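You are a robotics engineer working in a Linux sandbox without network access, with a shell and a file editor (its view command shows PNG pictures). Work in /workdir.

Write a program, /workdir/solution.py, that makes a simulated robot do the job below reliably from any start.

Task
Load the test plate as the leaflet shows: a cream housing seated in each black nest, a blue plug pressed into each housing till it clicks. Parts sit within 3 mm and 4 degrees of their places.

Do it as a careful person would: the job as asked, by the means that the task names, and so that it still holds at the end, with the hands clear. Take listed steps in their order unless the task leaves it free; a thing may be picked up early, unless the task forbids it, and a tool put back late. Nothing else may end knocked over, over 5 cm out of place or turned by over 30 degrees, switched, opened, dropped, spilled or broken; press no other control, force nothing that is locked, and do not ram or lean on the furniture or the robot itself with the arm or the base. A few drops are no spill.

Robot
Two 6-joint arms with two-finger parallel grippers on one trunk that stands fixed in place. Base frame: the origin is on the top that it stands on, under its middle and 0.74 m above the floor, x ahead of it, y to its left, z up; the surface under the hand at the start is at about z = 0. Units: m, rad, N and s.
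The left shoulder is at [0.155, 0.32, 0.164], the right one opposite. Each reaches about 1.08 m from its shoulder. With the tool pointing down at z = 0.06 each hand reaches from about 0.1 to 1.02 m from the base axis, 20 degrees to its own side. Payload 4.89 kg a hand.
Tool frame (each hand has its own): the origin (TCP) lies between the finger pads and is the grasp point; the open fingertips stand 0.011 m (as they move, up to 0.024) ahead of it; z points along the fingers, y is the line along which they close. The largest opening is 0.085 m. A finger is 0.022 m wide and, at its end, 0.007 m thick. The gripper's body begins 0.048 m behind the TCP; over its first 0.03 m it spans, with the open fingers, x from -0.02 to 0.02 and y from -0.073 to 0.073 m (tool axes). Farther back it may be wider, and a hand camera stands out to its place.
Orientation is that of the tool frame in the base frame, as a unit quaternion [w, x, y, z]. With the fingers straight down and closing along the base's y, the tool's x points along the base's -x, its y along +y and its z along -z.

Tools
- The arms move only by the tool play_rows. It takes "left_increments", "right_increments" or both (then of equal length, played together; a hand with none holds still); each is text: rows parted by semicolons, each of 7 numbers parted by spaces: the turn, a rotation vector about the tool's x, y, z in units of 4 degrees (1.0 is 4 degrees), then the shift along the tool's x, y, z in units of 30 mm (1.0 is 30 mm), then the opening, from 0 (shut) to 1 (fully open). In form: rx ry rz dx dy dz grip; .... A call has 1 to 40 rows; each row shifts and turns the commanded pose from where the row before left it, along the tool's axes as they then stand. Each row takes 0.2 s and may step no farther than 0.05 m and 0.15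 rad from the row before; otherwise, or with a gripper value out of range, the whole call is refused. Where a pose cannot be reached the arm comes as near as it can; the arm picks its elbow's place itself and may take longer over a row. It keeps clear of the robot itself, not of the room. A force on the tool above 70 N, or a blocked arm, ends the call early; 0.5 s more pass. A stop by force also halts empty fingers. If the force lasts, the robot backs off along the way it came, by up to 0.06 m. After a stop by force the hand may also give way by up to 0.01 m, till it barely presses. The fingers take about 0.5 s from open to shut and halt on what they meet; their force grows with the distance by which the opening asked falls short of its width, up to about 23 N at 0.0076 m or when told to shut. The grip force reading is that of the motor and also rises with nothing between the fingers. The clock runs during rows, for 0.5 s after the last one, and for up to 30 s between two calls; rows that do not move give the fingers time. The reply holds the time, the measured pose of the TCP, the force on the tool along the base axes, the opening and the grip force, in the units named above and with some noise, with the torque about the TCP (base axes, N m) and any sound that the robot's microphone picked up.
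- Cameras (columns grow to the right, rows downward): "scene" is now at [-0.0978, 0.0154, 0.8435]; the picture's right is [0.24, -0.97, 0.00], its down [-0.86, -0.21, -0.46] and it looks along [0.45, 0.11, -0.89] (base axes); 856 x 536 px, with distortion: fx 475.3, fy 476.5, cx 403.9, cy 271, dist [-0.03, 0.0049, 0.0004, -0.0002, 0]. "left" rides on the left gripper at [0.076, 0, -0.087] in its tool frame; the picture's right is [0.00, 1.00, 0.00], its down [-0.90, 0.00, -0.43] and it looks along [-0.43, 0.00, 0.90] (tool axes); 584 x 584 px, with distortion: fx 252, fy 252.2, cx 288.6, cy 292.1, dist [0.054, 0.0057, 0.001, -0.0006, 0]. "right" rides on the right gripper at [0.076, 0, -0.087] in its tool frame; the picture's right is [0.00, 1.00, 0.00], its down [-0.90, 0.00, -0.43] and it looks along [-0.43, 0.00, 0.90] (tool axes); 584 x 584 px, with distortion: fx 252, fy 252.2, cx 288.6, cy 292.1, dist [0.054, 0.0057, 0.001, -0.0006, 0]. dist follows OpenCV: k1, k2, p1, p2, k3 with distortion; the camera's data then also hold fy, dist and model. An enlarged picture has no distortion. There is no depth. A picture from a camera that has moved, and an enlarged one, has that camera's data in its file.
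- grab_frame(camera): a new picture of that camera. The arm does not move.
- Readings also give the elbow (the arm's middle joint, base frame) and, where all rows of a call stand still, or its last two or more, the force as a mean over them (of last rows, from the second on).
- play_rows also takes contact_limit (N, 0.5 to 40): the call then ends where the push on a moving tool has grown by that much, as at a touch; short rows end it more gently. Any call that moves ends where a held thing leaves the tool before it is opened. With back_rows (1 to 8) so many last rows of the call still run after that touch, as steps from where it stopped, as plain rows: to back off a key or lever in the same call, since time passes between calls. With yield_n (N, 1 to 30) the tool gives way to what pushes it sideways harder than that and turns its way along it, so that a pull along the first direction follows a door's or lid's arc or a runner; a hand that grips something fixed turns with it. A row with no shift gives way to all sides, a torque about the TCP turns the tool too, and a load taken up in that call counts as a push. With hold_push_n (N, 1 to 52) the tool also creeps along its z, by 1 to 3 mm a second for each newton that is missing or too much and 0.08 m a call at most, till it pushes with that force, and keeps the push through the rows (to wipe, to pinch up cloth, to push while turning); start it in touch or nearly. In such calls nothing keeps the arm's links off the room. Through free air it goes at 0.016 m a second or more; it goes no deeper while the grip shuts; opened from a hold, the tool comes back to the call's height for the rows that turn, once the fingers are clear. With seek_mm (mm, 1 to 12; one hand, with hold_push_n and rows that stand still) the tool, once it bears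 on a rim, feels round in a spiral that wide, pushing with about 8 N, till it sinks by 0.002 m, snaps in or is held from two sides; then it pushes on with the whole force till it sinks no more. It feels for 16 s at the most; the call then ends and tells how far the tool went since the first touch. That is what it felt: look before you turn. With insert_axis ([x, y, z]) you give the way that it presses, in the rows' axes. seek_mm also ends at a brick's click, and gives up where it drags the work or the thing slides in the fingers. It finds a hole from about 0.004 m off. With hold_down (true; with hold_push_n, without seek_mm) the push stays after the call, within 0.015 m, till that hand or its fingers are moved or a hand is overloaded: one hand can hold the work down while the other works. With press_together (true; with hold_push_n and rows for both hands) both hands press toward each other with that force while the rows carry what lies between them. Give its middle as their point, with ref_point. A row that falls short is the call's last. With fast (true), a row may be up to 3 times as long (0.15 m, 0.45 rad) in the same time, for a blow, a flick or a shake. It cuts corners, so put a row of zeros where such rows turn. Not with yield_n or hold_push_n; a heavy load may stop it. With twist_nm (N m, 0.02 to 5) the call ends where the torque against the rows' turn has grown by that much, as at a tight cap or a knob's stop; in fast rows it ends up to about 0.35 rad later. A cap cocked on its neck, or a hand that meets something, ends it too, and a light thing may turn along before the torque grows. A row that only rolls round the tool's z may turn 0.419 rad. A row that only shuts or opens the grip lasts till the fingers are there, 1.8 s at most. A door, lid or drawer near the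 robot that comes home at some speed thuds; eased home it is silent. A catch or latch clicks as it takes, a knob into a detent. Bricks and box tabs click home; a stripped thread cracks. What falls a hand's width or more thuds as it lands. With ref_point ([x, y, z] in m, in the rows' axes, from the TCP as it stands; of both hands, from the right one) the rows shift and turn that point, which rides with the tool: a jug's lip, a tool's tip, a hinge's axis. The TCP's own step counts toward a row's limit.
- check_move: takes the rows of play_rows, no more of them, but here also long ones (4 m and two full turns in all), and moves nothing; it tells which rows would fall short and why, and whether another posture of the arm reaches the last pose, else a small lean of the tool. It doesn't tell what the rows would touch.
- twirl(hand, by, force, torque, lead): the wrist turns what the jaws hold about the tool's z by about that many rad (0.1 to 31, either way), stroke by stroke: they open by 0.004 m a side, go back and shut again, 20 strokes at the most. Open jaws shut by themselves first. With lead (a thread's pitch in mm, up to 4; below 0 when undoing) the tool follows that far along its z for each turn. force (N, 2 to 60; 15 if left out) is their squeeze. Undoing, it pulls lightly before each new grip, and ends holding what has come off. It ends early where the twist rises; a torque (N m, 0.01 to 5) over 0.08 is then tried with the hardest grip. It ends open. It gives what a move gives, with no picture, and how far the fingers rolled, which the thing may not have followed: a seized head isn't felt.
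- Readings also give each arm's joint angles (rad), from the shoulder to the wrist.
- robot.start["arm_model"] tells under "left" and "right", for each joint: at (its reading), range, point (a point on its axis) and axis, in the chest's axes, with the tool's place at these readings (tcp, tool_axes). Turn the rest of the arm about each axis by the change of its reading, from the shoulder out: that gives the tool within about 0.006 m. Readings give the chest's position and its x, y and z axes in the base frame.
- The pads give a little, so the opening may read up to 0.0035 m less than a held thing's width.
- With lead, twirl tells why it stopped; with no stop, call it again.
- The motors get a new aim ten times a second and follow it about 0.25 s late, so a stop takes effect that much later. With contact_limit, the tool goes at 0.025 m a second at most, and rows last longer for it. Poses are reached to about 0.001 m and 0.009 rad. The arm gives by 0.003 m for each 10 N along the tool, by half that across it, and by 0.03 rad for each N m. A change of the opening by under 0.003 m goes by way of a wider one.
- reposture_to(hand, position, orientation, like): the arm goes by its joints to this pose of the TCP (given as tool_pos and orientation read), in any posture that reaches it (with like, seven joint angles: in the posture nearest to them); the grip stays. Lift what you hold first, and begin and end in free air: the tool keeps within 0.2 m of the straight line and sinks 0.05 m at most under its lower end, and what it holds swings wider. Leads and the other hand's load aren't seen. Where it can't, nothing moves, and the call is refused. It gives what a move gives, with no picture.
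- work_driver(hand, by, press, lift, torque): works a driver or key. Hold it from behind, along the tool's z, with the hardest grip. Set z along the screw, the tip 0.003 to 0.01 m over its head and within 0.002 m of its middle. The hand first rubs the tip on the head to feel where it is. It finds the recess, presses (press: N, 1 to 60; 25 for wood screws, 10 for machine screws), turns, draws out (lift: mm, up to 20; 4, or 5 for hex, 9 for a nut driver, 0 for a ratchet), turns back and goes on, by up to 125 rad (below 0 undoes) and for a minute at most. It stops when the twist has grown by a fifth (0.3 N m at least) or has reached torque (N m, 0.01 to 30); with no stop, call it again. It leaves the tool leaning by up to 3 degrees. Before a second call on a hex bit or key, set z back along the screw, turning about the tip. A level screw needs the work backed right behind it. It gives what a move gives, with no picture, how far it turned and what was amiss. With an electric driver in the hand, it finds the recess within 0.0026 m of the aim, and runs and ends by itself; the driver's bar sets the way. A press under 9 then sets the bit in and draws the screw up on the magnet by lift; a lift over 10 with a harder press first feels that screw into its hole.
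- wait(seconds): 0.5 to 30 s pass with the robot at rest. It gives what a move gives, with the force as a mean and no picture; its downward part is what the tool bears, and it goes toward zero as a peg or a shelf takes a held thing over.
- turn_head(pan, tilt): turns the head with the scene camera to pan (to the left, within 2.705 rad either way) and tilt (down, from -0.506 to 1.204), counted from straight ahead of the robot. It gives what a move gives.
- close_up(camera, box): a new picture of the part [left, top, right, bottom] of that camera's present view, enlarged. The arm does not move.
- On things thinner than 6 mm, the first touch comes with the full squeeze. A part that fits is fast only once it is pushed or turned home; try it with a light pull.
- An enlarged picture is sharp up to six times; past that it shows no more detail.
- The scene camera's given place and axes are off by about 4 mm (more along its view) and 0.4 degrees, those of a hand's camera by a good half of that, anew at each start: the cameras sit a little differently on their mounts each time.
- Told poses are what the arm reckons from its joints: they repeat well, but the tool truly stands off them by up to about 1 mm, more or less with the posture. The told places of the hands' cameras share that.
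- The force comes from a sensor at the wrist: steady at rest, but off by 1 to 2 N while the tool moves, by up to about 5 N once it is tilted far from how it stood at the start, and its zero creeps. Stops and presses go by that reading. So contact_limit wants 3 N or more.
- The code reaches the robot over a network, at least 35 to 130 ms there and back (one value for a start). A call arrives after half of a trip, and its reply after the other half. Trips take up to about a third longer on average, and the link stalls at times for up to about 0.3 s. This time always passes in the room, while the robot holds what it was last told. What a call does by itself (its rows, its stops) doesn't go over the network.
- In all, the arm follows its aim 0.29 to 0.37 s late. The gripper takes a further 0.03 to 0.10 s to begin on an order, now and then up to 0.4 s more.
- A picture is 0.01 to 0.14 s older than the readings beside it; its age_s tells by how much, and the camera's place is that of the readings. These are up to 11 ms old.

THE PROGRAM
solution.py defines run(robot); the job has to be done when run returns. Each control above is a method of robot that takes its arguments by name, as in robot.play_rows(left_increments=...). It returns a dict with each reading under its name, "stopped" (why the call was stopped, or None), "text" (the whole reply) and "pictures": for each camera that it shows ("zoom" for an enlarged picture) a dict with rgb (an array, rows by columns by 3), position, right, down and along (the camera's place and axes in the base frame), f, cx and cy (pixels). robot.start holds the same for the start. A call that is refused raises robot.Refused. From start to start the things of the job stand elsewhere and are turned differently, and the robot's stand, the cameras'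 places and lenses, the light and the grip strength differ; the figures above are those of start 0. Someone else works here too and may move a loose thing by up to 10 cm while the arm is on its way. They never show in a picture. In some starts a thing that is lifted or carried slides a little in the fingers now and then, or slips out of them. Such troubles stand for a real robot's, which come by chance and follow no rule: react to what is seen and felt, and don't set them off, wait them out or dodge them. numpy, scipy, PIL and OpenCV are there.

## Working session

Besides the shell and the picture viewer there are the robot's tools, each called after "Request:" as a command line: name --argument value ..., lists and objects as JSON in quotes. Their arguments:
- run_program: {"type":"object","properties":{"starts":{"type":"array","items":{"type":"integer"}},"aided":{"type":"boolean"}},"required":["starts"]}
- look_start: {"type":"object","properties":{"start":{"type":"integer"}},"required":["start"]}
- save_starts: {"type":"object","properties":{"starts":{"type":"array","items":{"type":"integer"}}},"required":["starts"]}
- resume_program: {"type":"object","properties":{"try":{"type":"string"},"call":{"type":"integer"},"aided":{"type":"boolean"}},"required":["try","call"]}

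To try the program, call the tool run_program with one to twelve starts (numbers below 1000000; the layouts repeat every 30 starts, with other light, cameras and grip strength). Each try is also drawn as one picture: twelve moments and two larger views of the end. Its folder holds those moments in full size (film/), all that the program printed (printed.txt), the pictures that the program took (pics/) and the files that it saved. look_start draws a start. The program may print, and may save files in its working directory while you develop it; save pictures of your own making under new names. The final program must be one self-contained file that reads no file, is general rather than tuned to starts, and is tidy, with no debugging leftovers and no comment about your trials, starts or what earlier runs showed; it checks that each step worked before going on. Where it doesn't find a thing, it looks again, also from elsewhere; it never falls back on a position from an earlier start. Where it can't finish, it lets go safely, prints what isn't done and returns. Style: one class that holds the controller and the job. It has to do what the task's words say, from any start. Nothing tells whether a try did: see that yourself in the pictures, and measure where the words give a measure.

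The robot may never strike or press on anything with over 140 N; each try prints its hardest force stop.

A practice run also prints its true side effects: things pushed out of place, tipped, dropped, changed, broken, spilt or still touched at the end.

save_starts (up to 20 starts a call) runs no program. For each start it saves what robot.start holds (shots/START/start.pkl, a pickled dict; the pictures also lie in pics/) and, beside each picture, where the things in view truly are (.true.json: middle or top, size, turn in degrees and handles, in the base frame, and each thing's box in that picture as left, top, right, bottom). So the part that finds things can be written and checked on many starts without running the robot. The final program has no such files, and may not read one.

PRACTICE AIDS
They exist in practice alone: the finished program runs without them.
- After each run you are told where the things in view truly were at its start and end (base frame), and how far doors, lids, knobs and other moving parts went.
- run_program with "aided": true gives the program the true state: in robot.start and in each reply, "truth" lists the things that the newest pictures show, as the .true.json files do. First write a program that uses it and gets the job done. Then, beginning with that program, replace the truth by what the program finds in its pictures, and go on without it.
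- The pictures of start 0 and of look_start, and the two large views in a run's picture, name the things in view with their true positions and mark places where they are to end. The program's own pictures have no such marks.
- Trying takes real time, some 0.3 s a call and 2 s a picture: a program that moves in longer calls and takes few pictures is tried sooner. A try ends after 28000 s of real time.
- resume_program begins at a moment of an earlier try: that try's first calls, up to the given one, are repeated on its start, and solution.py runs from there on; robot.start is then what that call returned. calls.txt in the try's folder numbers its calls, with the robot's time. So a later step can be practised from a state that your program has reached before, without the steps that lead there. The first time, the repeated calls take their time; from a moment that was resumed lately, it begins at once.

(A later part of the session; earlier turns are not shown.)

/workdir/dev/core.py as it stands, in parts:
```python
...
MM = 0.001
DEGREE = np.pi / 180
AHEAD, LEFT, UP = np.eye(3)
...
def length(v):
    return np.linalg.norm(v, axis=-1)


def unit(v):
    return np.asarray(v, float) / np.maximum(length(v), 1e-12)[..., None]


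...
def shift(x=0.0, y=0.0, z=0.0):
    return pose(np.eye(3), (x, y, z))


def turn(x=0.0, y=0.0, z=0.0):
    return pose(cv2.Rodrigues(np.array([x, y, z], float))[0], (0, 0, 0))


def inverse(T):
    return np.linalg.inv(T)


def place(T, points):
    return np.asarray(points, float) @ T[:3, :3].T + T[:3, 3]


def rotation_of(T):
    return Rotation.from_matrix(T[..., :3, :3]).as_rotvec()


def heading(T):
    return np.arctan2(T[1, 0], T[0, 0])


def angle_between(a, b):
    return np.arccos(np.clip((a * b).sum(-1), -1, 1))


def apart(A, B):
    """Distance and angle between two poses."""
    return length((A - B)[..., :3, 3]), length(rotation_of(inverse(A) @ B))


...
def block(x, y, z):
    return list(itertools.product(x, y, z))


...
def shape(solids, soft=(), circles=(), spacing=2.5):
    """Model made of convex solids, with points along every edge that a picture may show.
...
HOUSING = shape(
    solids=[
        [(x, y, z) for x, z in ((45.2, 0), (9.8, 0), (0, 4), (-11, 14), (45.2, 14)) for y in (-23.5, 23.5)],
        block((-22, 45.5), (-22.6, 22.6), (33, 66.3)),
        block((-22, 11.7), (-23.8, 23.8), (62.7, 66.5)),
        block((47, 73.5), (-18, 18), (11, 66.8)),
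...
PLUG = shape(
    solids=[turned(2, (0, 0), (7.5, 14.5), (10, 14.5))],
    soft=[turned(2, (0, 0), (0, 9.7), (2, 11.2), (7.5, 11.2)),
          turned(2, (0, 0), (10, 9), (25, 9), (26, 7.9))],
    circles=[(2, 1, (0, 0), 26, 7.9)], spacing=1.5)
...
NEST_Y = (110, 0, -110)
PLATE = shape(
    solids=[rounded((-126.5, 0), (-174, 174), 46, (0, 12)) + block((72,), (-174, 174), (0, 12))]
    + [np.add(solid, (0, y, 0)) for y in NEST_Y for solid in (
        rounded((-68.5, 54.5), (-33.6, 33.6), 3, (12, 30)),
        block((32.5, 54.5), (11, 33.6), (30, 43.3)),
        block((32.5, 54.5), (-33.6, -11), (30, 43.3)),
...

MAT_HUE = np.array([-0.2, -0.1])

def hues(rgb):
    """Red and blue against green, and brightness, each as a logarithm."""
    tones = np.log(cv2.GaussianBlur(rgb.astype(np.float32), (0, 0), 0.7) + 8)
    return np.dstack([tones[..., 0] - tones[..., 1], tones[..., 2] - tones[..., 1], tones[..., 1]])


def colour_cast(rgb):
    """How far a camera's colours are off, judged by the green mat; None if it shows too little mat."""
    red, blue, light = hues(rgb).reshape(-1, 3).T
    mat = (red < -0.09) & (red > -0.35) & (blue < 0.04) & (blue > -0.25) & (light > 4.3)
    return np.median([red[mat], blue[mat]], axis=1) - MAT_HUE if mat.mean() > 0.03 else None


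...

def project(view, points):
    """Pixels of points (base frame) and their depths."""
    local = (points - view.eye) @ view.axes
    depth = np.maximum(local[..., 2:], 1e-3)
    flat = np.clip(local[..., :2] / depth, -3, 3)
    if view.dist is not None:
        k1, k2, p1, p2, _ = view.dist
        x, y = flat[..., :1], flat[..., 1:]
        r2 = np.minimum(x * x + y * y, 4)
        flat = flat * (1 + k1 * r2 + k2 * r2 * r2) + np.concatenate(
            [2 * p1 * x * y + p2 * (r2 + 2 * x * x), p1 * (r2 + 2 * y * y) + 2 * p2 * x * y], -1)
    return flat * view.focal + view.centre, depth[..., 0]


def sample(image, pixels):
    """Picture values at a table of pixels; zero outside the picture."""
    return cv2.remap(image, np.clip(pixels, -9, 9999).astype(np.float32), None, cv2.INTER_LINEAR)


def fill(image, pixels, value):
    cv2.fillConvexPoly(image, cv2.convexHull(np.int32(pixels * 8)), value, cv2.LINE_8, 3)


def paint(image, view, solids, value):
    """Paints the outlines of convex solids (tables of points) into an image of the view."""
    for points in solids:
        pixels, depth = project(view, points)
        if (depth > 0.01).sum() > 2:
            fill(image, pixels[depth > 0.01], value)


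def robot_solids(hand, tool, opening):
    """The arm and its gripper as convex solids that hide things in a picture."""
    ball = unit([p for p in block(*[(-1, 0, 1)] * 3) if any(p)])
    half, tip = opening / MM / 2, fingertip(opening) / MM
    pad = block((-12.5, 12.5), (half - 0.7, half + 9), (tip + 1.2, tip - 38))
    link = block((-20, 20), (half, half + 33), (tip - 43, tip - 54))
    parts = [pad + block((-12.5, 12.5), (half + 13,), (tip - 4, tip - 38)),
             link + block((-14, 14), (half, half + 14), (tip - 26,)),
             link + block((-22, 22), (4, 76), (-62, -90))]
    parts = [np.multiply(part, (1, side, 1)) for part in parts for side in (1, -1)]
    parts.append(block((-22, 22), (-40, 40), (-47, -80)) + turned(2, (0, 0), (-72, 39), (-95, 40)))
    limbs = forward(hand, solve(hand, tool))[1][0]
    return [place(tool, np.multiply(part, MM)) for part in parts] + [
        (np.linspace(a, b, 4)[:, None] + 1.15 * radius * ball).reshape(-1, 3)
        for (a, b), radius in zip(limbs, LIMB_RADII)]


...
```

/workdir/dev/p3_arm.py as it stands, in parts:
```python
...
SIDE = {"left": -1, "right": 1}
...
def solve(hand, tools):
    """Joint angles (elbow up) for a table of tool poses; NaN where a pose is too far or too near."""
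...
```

View /workdir/dev/a.png

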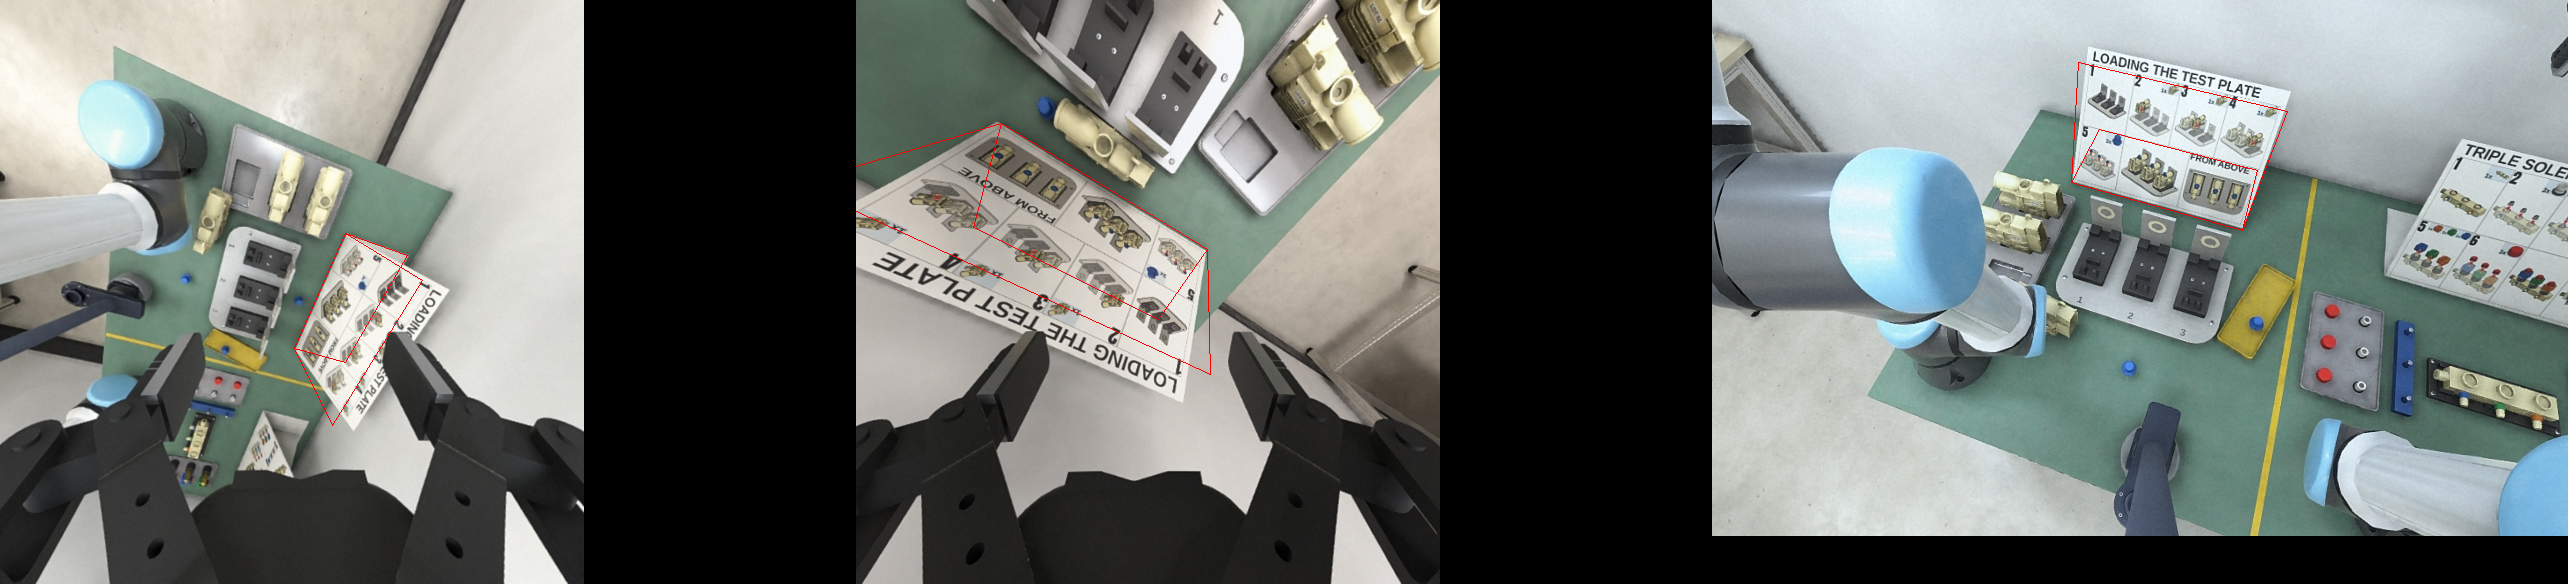

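```bash
cd /workdir/dev && python3 - <<'E'
s=open('p4_see.py').read()
a=s.index('def colour_cast');b=s.index('def project')
s=s[:a]+'''def mat_colour(rgb):
    """The green mat's hue and brightness in a picture; None if it shows too little mat."""
    pixels = hues(rgb).reshape(-1, 3)
    mat = ((pixels > (-0.35, -0.25, 4.3)) & (pixels < (-0.09, 0.04, 5.45))).all(1)
    return np.median(pixels[mat], axis=0) if mat.mean() > 0.04 else None


def ramp(values, zero, one):
    return np.clip((values - zero) / (one - zero), 0, 1).astype(np.float32)


def make_view(picture, mat):
    """A picture with its camera and its colour maps; clear is 1 where nothing is in the way."""
    rgb = picture["rgb"]
    red, blue, light = np.moveaxis(hues(rgb) - np.float32([*(mat[:2] - MAT[:2]), 0]), 2, 0)
    lit, grey = ramp(light, 3.2, 3.8), ramp(np.hypot(red, blue), 0.16, 0.09)
    yellow = -blue / np.interp(light, (4.2, 5.2, 5.42, 5.52), (0.27, 0.2, 0.15, 0.08))
    cream = ramp(yellow, 0.3, 0.7) * ramp(blue, -0.52, -0.4) * ramp(np.abs(red - 0.04), 0.17, 0.1) * lit
    colours = {"cream": np.where(rgb.min(2) > 240, np.float32(0.6), cream),
               "blue": ramp(blue, 0.18, 0.36) * ramp(red, -0.05, -0.18),
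               "mat": ramp(red, -0.07, -0.14) * ramp(blue, 0.12, 0.03) * lit,
               "black": ramp(light - mat[2], 0.15, -0.15) * grey,
               "white": ramp(light - mat[2], -0.1, 0.2) * grey}
    clear = np.zeros(light.shape, np.float32)
    clear[3:-3, 3:-3] = 1
    axes = Rotation.from_matrix(np.c_[picture["right"], picture["down"], picture["along"]]).as_matrix()
    return Record(eye=np.array(picture["position"]), axes=axes, dist=picture.get("dist"),
                  focal=np.array([picture["f"], picture.get("fy", picture["f"])]),
                  centre=np.array([picture["cx"], picture["cy"]]), colours=colours, clear=clear,
                  tones=np.log(cv2.GaussianBlur(rgb.astype(np.float32), (0, 0), 0.8) + 30))


'''+s[b:]
s=s.replace('MAT_HUE = np.array([-0.2, -0.1])','MAT = np.array([-0.2, -0.1, 4.9])')
a=s.index('def paint');b=s.index('def robot_solids')
s=s[:a]+'''def masked(view, solids):
    """The view without what some convex solids (tables of points) cover."""
    view = Record(**{**vars(view), "clear": view.clear.copy()})
    for points in solids:
        pixels, depth = project(view, points)
        if (depth > 0.01).sum() > 2:
            fill(view.clear, pixels[depth > 0.01], 0)
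    return view


def solids_of(model, T):
    return [place(T, points) for points in model.corners]


'''+s[b:]
s=s.replace("(np.linspace(a, b, 4)[:, None] + 1.15 * radius * ball)","(np.linspace(a, b, 4)[:, None] + 1.25 * radius * ball)")
open('p4_see.py','w').write(s)
s=open('p2_shape.py').read()
s=s.rstrip()+'''
NEST_TOPS = shape([block((-68.5, 54.5), (y - 33.6, y + 33.6), (28, 30)) for y in NEST_Y], spacing=50)

# Leaflet: origin under the middle of its lower edge, from which it leans back along x.
BOARD = shape([[(x + thick, y, z) for x, z in ((0, 0), (150, 264)) for y in (-210, 210) for thick in (0, 2)]],
              spacing=10)
BOARD_FOOT = shape([block((0, 100), (-210, 210), (0, 1))], spacing=50)


'''
open('p2_shape.py','w').write(s)
E
cat > p5_fit.py <<'E'
# ---------------------------------------------------------------- finding things

def level_grid(low, high, cell, height):
    """Points of a level grid: rows along y, columns along x."""
    x, y = np.meshgrid(np.arange(low[0], high[0], cell), np.arange(low[1], high[1], cell))
    return np.dstack([x, y, np.full(x.shape, height)])


def colour_on(grid, view, colour):
    """The colour that a view shows at grid points (0 where hidden), and where it shows them."""
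    pixels, depth = project(view, grid)
    clear = sample(view.clear, pixels) * (depth > 0.02)
    return sample(view.colours[colour], pixels) * clear, clear


def search(model, starts, views, colour, reach):
    """Slides the model's outline from each start pose over the views, level and up to reach.

    Gives for each start the best match (1 if perfect) and the pose that has it.
    """
    middles = np.array([place(T, model.middle) for T in starts])
    centre, size = middles.mean(0), length(model.size)
    cell, rim = min(size / 60, 5 * MM), 11
    half = int(0.7 * size / cell) + rim // 2
    span = cell * (half + np.ceil(np.divide(reach, cell)) * np.ones(2))
    grid = level_grid(centre[:2] - span, centre[:2] + span + cell / 2, cell, centre[2])
    scores, seen = np.zeros((len(starts), *(np.array(grid.shape[:2]) - 2 * half)), np.float32), 0.0
    for view in views:
        shown, clear = colour_on(grid, view, colour)
        if clear.mean() < 0.1:
            continue
        seen += 1
        for score, T in zip(scores, starts):
            inside = np.zeros((2 * half + 1,) * 2, np.float32)
            for points in solids_of(model, T):
                cast = view.eye + (points - view.eye) * (view.eye[2] - centre[2]) / (view.eye[2] - points[:, 2:])
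                fill(inside, (cast - centre)[:, :2] / cell + half, 1)
            ring = cv2.dilate(inside, np.ones((rim, rim))) - inside
            template = inside / max(inside.sum(), 1) - ring / max(ring.sum(), 1)
            score += cv2.matchTemplate(shown - clear / 2, template, cv2.TM_CCORR)
    found = []
    for score, T in zip(scores, starts):
        row, column = np.unravel_index(score.argmax(), score.shape)
        found.append((score.max() / max(seen, 1), shift(*grid[row + half, column + half] - centre) @ T))
    return found


def hidden(model, points, eye):
    """Which points lie behind the model, as seen from the eye (all in the model's frame)."""
    result = np.zeros(len(points), bool)
    for planes in model.planes:
        near = points @ planes[:, :3].T + planes[:, 3] + 0.25 * MM
        far = eye @ planes[:, :3].T + planes[:, 3] + 0.25 * MM
        with np.errstate(divide="ignore", invalid="ignore"):
            crossing = near / (near - far)
        enter = np.where(near > far, crossing, 0).max(1, initial=0)
        leave = np.where(near < far, crossing, 1).min(1, initial=1)
        result |= enter < leave
    return result


def visible_edges(model, T, view, outline_only):
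    """Edge points that the view shows, each with the way across its edge (base frame)."""
    points, along, first, second, sharp = np.split(model.edges, (3, 6, 9, 12), axis=1)
    eye = place(inverse(T), view.eye)
    facing = [(normal * (eye - points)).sum(1) > 0 for normal in (first, second)]
    keep = np.flatnonzero((facing[0] != facing[1]) | (facing[0] & (sharp[:, 0] > outline_only)))
    across = np.cross(along[keep], unit(eye - points[keep]))
    pixels, _ = project(view, place(T, points[keep]))
    usable = (sample(view.clear, pixels[None])[0] > 0.99) & (length(across) > 0.25)
    points, normals, across = points[keep[usable]], (first + second)[keep[usable]], unit(across[usable])
    across *= np.where((across * normals).sum(1) < 0, -1, 1)[:, None]
    seen = ~hidden(model, points, eye)
    if outline_only:
        seen[seen] = ~hidden(model, (points + 1.5 * MM * across)[seen], eye)
    return place(T, points[seen]), across[seen] @ T[:3, :3].T


def find_edges(model, T, view, reach, colour):
    """Searches across each visible edge of the model for the edge in the picture.

    With a colour, only the outline counts, where that colour ends. Gives the points, the ways
    across, how far off the picture's edges lie, how clear they are (0 to 1) and the pixel size.
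    """
    points, across = visible_edges(model, T, view, colour is not None)
    if len(points) < 6:
        return points[:0], across[:0], *np.zeros((3, 0))
    pixel = project(view, points)[1] / view.focal[0]
    step = max(0.7 * np.median(pixel), reach / 16)
    count = int(reach / step) + 4
    offsets = np.arange(-count, count + 1) * step
    pixels, _ = project(view, points[:, None] + offsets[:, None] * across[:, None])
    if colour:
        slope = ndimage.gaussian_filter1d(sample(view.colours[colour], pixels), 1.2, axis=1, order=1)
        strength = np.maximum(-slope, 0) / 0.12
    else:
        strength = length(ndimage.gaussian_filter1d(sample(view.tones, pixels), 1.0, axis=1, order=1)) / 0.035
    before, here, after = strength[:, :-2], strength[:, 1:-1], strength[:, 2:]
    clarity = here ** 2 / (1 + here ** 2) * ((here > before) & (here >= after))
    best = np.argmax(clarity * np.exp(-(offsets[1:-1] / max(reach, 2 * step)) ** 2), axis=1)
    before, here, after, clarity = (a[np.arange(len(best)), best] for a in (before, here, after, clarity))
    between = 0.5 * (before - after) / np.minimum(before - 2 * here + after, -1e-6)
    return points, across, offsets[1:-1][best] + step * np.clip(between, -1, 1), clarity, pixel


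def fit(model, start, views, spread, reaches, colour=None, frame=np.eye(4)):
    """Moves the model from its start pose onto the edges in the views, once for each reach (mm).

    spread is the doubt about the start (three turns, three shifts, on the frame's axes). With a
    colour, the long reaches go by its outline. Gives the pose and the share of edges that agree.
    """
    T, agreement, axes = start, 0.0, frame[:3, :3]
    for reach in np.multiply(reaches, MM):
        points, across, offsets, clarity, pixel = map(np.concatenate, zip(
            *(find_edges(model, T, view, reach, colour if reach > 4 * MM else None) for view in views)))
        if len(points) < 12:
            return T, 0.0
        middle = place(T, model.middle)
        effect = np.hstack([np.cross(points - middle, across) @ axes, across @ axes])
        moved = np.r_[rotation_of(T @ inverse(start)) @ axes, (middle - place(start, model.middle)) @ axes]
        stiffness = (max(reach, 2 * MM, 2 * np.median(pixel)) / np.asarray(spread)) ** 2
        change = np.zeros(6)
        for share in (1, 0.5, 0.33, 0.25, 0.25):
            error = (offsets - effect @ change) / np.maximum(reach * share, pixel / 2)
            weight = clarity / (1 + error ** 2) ** 2
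            change = np.linalg.solve(effect.T * weight @ effect + np.diag(stiffness),
                                     effect.T * weight @ offsets - stiffness * moved)
        T = shift(*middle + axes @ change[3:]) @ turn(*axes @ change[:3]) @ shift(*-middle) @ T
        error = (offsets - effect @ change) / np.maximum(max(reach / 2, 0.6 * MM), 0.7 * pixel)
        agreement = np.mean(np.minimum(2 * clarity, 1) * np.exp(-error ** 2))
    return T, agreement


WIDE = (12, 8, 5, 4, 3, 2, 2, 1.5, 1.2)
FINE = (4, 3, 2, 2, 1.5, 1.2, 1.2)


def shown_share(model, T, view):
    """How much of the model lies in the clear part of the view."""
    pixels, depth = project(view, place(T, model.points))
    return np.mean(sample(view.clear, pixels[None])[0] * (depth > 0.02))


def best_views(model, T, views, count):
    """The views that show the model largest and most completely."""
    worth = [shown_share(model, T, view) ** 3 * np.sqrt(view.focal[0]) / length(view.eye - T[:3, 3]) for view in views]
    return [views[k] for k in np.argsort(worth)[::-1][:count]]


def resting(model, T):
    """The pose T, moved so that the model stands on the bench with its middle over the origin."""
    return shift(*-place(T, model.middle)[:2], -place(T, model.points)[:, 2].min()) @ T


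def identify(kind, spot, views, reach):
    """The pose in which a thing of this kind lies near a spot, and how well it explains the views."""
    model = kind.model
    starts = [shift(*spot[:2]) @ turn(z=yaw) @ rest for rest, yaws in kind.rests
              for yaw in np.arange(yaws) * 2 * np.pi / yaws]
    views = best_views(model, starts[0], views, 3)
    found = sorted(search(model, starts, views, kind.colour, reach), key=lambda pair: -pair[0])
    tried, results = [], [(0.0, starts[0])]
    for match, start in found:
        if match < max(0.15, 0.6 * found[0][0]) or len(tried) == 8:
            break
        if all(apart(start, other)[1] > 0.6 for other in tried):
            tried.append(start)
            T, agreement = fit(model, start, best_views(model, start, views, 1),
                               (0.15, 0.15, 0.2, 0.02, 0.02, 0.008), WIDE, kind.colour)
            results.append((agreement * search(model, [T], views, kind.colour, 2 * MM)[0][0], T))
    worth, T = max(results, key=lambda pair: pair[0])
    return T, worth


CELL = 4 * MM
BENCH = level_grid((-0.24, -0.5), (0.84, 1.12), CELL, 0.0)


def likely_spots(kind, views, allowed):
    """Allowed places where the views agree on a patch of the kind's colour, the likeliest first."""
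    shown, clear = np.sum([colour_on(BENCH + UP * kind.core, view, kind.colour) for view in views], 0)
    share = shown / (clear + 0.3)
    width = kind.model.size.min() / CELL
    score = ndimage.gaussian_filter(share, 0.25 * width) - ndimage.gaussian_filter(share, 2 * width)
    peaks = (score == ndimage.maximum_filter(score, int(1.5 * width))) & (score > 0.15) & allowed
    return BENCH[peaks][np.argsort(-score[peaks])]


def find_plate(views):
    """The plate's pose and how well it fits, by its three black nests."""
    starts = [shift(0.35, 0.3) @ turn(z=yaw) for yaw in np.arange(-40, 41, 4) * DEGREE]
    match, start = max(search(NEST_TOPS, starts, views, "black", (0.3, 0.6)), key=lambda pair: pair[0])
    T, agreement = fit(PLATE, start, best_views(PLATE, start, views, 2),
                       (0.002, 0.002, 0.1, 0.02, 0.02, 0.001), (10, 8, 6, 4, 3, 3))
    return T, agreement * (match > 0.15)


def find_leaflet(views, plate):
    """The pose of the leaflet behind the plate and how well it fits."""
    starts = [shift(*plate[:2, 3] + (0.17, 0)) @ turn(z=yaw) for yaw in np.arange(-24, 25, 3) * DEGREE]
    match, start = max(search(BOARD_FOOT, starts, views, "white", (0.11, 0.25)), key=lambda pair: pair[0])
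    return fit(BOARD, start, best_views(BOARD, start, views, 3),
               (0.002, 0.002, 0.1, 0.02, 0.03, 0.001), (30, 20, 12, 8, 5, 4), "white")


E
cat > p6_kind.py <<'E'
# ---------------------------------------------------------------- the two kinds of part

QUARTER = np.pi / 2
HOUSINGS = Record(
    name="housing", model=HOUSING, colour="cream", core=0.035,
    rests=[(resting(HOUSING, T), 24) for T in (
        turn(), turn(y=QUARTER), turn(x=QUARTER), turn(x=-QUARTER), turn(y=-QUARTER), turn(x=np.pi))])
PLUGS = Record(
    name="plug", model=PLUG, colour="blue", core=0.012,
    rests=[(resting(PLUG, T), yaws) for T, yaws in (
        (turn(), 1), (turn(y=110 * DEGREE), 16), (turn(y=55 * DEGREE), 16), (turn(y=np.pi), 1))])


E
cat > mk.sh <<'E'
cat p1_pose.py p2_shape.py p3_arm.py p4_see.py p5_fit.py p6_kind.py > core.py
E
sh mk.sh
cat > v3.py <<'E'
from core import *
import pickle,glob,sys,time
from rect import tile
np.set_printoptions(precision=1,suppress=True,linewidth=200)
def hpose(t): return shift(*t['centre'])@turn(z=t['yaw']*DEGREE)@turn(y=-t['tilt']*DEGREE)@shift(z=-.052)
def load(s,run='015'):
    L=pickle.load(open(glob.glob(f'/workdir/runs/{run}_start{s}')[0]+'/log.pkl','rb'));V=[]
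    for l in L:
        c=mat_colour(l['pic']['rgb']);v=make_view(l['pic'],c if c is not None else MAT);v.rgb=l['pic']['rgb'];v.tag=l['tag']
        for h in SIDE: v=masked(v,robot_solids(h,l['T'][h],l['op'][h]))
        V.append(v)
    T={}
    for l in L:
        for t in l['truth']: T[(t['name'],tuple(t['centre']))]=t
    return V,list(T.values())
def draw(view,items,scale=1):
    im=cv2.resize(view.rgb,None,fx=scale,fy=scale,interpolation=cv2.INTER_CUBIC)
    for m,T in items:
        pts,_=visible_edges(m,T,view,False)
        if not len(pts): continue
        for u,v in (project(view,pts)[0]+.5)*scale-.5: cv2.circle(im,(int(u*16),int(v*16)),10,(255,0,0),-1,cv2.LINE_AA,4)
    return im
if __name__=='__main__':
  for s in (30,38,44,46,51,58,59,41):
    V,T=load(s);t0=time.time()
    P,a=find_plate(V);L,b=find_leaflet(V,P)
    lt=[t for t in T if t['name']=='leaflet' and abs(t['centre'][1]-P[1,3])<.3]
    print(s,'plate',P[:3,3]*1000,round(heading(P)/DEGREE,1),round(a,2),'leaflet',place(L,(.0965,0,0))*1000,round(heading(L)/DEGREE-90,1),round(b,2),[(t['centre'],t['yaw']) for t in lt],round(time.time()-t0,1))
    bare=np.max([colour_on(BENCH,v,'mat')[0] for v in V],0)>.8
    bare=ndimage.binary_opening(bare,np.ones((3,3)))
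    pts=BENCH[bare];lo,hi=np.percentile(pts,[.2,99.8],axis=0);print('  mat',lo*1000,hi*1000)
    allowed=((BENCH>lo-.01)&(BENCH<hi+.01)).all(2)&(BENCH[...,1]>P[1,3]-.45)
    V=[masked(v,solids_of(BOARD,L)+solids_of(PLATE,P)[4::4]) for v in V]
    for kind,name in ((HOUSINGS,'valve housing'),(PLUGS,'test plug')):
        done=[]
        for _ in range(6):
            sp=[p for p in likely_spots(kind,V,allowed) if all(length(p-q)>.03 for q in done)]
            if not sp: break
            done.append(sp[0]);t0=time.time()
            X,w=identify(kind,sp[0],V,length(kind.model.size)/4)
            c=place(X,kind.model.middle);t=min([t for t in T if t['name']==name],key=lambda t:length(t['centre']-c))
            print('  ',kind.name,sp[0][:2]*1000,round(w,2),(c-t['centre'])*1000,rotation_of(inverse(hpose(t))@X)/DEGREE if kind is HOUSINGS else round(angle_between(X[:3,2],UP)/DEGREE),round(time.time()-t0,1))
            if w>.2: V=[masked(v,solids_of(kind.model,X)) for v in V]
E
python3 v3.py
```

```text
30 plate [304.5  64.   -0.7] -0.2 0.56 leaflet [525.4  44.8   0.4] -90.2 0.67 [([0.527, 0.042, 0.133], -90.0)] 0.4
  mat [-120. -500.    0.] [692.  488.8   0. ]
   housing [ 72. 212.] 0.35 [1.7 2.7 1.6] [-0.2  1.7  1.6] 0.9
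   housing [476. 420.] 0.41 [-1.9  2.9  0.5] [ 1.6 13.8  0.4] 0.9
   housing [308. 336.] 0.28 [-0.5 -0.1 -6. ] [-2.6  0.7 -1. ] 0.9
   housing [456. 384.] 0.26 [-1.6  4.1 -4.7] [ 0.   8.8 -2.3] 0.7
   housing [108. 184.] 0.16 [-1.9 -1.9  0.2] [-179.4   -6.6   -2.7] 0.7
   plug [160.  -4.] 0.52 [ 0.3 -0.1 -0.1] 1 0.3
   plug [104.  24.] 0.53 [1.3 0.3 0.1] 1 0.3
   plug [ 360. -152.] 0.44 [ 0.3 -2.1 -3.7] 2 0.2
38 plate [355.2 114.4  -1.1] -0.2 0.77 leaflet [633.3 151.    1. ] -89.8 0.68 [([0.632, 0.15, 0.133], -90.0)] 0.4
  mat [ -64. -500.    0.] [748. 536.   0.]
   housing [184. 240.] 0.35 [ 0.3  2.  -1.7] [0.6 5.8 0.3] 0.9
   housing [336. 380.] 0.45 [ 1.1 -0.9  1.5] [ 0.8 -0.8  0.9] 0.7
   housing [436. 380.] 0.44 [  0.3   8.6 -15.8] [-177.2   -0.2    6.6] 0.7
   housing [440. 344.] 0.17 [ -2.  -29.8  13.4] [-123.     0.5 -129. ] 0.7
   plug [144.  84.] 0.59 [-0.3 -0.2 -0.2] 1 0.3
   plug [480. 124.] 0.61 [ 0.5 -1.5 -0. ] 2 0.3
   plug [ 312. -132.] 0.4 [-0.  -2.  -4.3] 3 0.3
44 plate [302.1 362.6   0.4] -0.9 0.5 leaflet [561.6 470.1  -0.1] -86.5 0.49 [([0.561, 0.477, 0.133], -86.0)] 0.6
  mat [-128. -488.    0.] [692. 784.   0.]
   housing [408. 436.] 0.44 [ 0.5 -3.   4.7] [ 0.3  0.1 -0.2] 1.2
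   housing [192. 684.] 0.33 [ 3.3 -3.  -0.1] [ 0.8  1.3 -0.3] 1.2
   housing [ 84. 624.] 0.16 [-3.  -1.3 -4.7] [ 2.   1.3 -1.2] 1.4
   housing [100. 688.] 0.16 [-3.  -1.3 -4.7] [ 2.   1.3 -1.1] 0.8
   housing [216. 504.] 0.05 [  52.5 -146.1   13.5] [ 57.8  77.9 -64.6] 0.9
   housing [272. 688.] 0.02 [ 44.   39.7 -33.4] [-71.8 -65.3  66.4] 0.5
   plug [444.  52.] 0.48 [-2.2  1.  -1.5] 3 0.2
   plug [416. 316.] 0.43 [ 3.1 -6.3  0.8] 2 0.2
   plug [ 80. 196.] 0.43 [ 1.5  0.9 -1. ] 1 0.2
46 plate [354.6 164.8   1.1] -0.4 0.57 leaflet [614.9 252.8  -0. ] -98.0 0.25 [([0.63, 0.194, 0.133], -90.0)] 0.4
  mat [ -68. -500.    0.] [744. 584.   0.]
   housing [212. 292.] 0.36 [ 3.  -2.1 -0.3] [1.4 0.1 0.2] 1.1
   housing [444. 500.] 0.4 [-1.5  1.2 -5.2] [-2.2  1.7 -0.5] 1.0
   housing [344. 500.] 0.34 [-1.1  1.4 -2. ] [-0.   1.9 -0.4] 1.0
   housing [572.  28.] 0.04 [  91.8 -388.1   -7.9] [  -0.     1.3 -158.4] 0.7
   housing [692.  60.] 0.0 [ 247.  -414.    -7.8] [ 0.  0. 86.] 0.4
   housing [284. 320.] 0.07 [38.6  5.8 -1.4] [0.3 0.1 4.7] 0.7
   plug [124.  44.] 0.59 [ 3.2  1.1 -0.7] 2 0.3
   plug [468. 212.] 0.56 [-1.3 -0.4  0.4] 1 0.3
   plug [ 368. -108.] 0.34 [ 1.6  3.  -1.4] 56 0.3
51 plate [354.5 115.4  -0.8] -0.3 0.64 leaflet [632.5 193.9  -0.1] -90.1 0.38 [([0.633, 0.143, 0.133], -90.0)] 0.4
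  mat [ -72. -496.    0.] [744. 536.   0.]
   housing [468. 176.] 0.4 [-2.   6.4 -0.1] [ 1.7 -0.5  0.3] 0.7
   housing [332. 432.] 0.49 [ 0.5  2.3 -1.4] [ 1.1 -0.4  0.6] 0.8
   housing [428. 428.] 0.44 [-1.3  3.4 -2.3] [-0.7  1.1  0.1] 0.8
   housing [576. -28.] 0.11 [  71.1 -187.4   21.8] [-120.2  -15.8 -123.1] 0.7
   housing [488. 140.] 0.23 [-2.7 -9.7  0.4] [-1.1 -2.6 -0. ] 0.7
   housing [252. 144.] 0.03 [-225.   -28.9   -0.8] [-2.  -1.6 13.9] 0.6
   plug [480. -12.] 0.56 [-2.6  2.4 -2.2] 1 0.3
   plug [104.  16.] 0.5 [ 1.2  1.1 -1.1] 0 0.3
   plug [ 228. -188.] 0.44 [ 0.   0.5 -3.4] 1 0.3
58 plate [367.5 515.9   0.8] 3.6 0.25 leaflet [627.6 568.    0.1] -89.8 0.64 [] 0.4
  mat [ -68. -500.    0.] [744. 948.   0.]
   housing [ 64. 720.] 0.32 [ 3.5 -0.5 -2.3] [-6.3  9.1  0.5] 0.9
   housing [356. 804.] 0.36 [ 2.2 -0.7 -1. ] [-1.5  0.8 -0. ] 0.8
   housing [256. 808.] 0.26 [ 2.3 -0.7 -0.9] [-2.3  0.8  0.2] 0.9
   housing [176. 844.] 0.06 [-36.4  40.6  -8.9] [-124.4 -125.     4.3] 0.8
   housing [164. 780.] 0.06 [43.5  1.3 -5.4] [  -9.8    4.6 -166.4] 0.8
   housing [244. 648.] 0.0 [ -10.  -148.    -7.8] [ 0.  0. 92.] 0.5
   plug [200. 440.] 0.32 [ 2.7 -4.2  0. ] 3 0.2
   plug [452. 384.] 0.24 [2.3 3.4 0.3] 3 0.3
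   plug [480. 520.] 0.19 [2.5 3.  0.3] 1 0.3
59 plate [353.3 513.2   0.9] 0.1 0.55 leaflet [619.8 624.4  -0.2] -91.1 0.61 [] 0.4
  mat [ -72. -456.    0.] [740. 940.   0.]
   housing [148. 812.] 0.34 [ 0.9  0.3 -2.7] [ 3.8  8.2 -0.1] 0.9
   housing [428. 760.] 0.43 [-1.6 -1.2 -2.1] [-0.6  1.1  0.2] 0.9
   housing [328. 832.] 0.28 [-0.4 -0.3 -3.8] [-1.1  1.6  0.3] 1.0
   housing [-72. 204.] 0.0 [-213.  -605.    -4.8] [  6.5   3.4 124.9] 0.4
   housing [244. 656.] 0.0 [ -83.  -159.    -7.8] [ 0.  0. 95.] 0.4
   plug [524. 360.] 0.35 [-0.8  2.4  0. ] 3 0.3
   plug [440. 492.] 0.23 [ 0.4  2.8 -1.7] 6 0.2
   plug [148. 516.] 0.56 [-1.9 -3.  -1.1] 4 0.2
41 plate [360.  416.1  -0.2] -0.2 0.45 leaflet [572.8 363.4   0.2] -96.8 0.63 [] 0.4
  mat [ -76. -440.    0.] [748. 848.   0.]
   housing [212. 596.] 0.32 [-0.1  3.3  0.7] [ 2.2 -0.5  0.7] 0.9
   housing [440. 680.] 0.3 [-1.9  0.1 -2.9] [-0.4  0.8 -0.6] 0.9
   housing [340. 732.] 0.36 [-1.3  0.7 -4. ] [-1.2  1.3 -0.4] 0.8
   housing [-24. 100.] 0.0 [-190.  -496.     0.2] [0. 0. 3.] 0.4
   housing [340.  96.] 0.0 [ 174.  -500.     0.2] [0. 0. 3.] 0.4
   housing [236. 100.] 0.0 [  70.  -496.     0.2] [0. 0. 3.] 0.4
   plug [ 40. 312.] 0.41 [-5.2  9.4  0.5] 2 0.3
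   plug [168. 292.] 0.35 [ 2.6 -1.1  0.9] 1 0.3
   plug [200. 140.] 0.44 [ 2.5 -2.   0.5] 1 0.3
```

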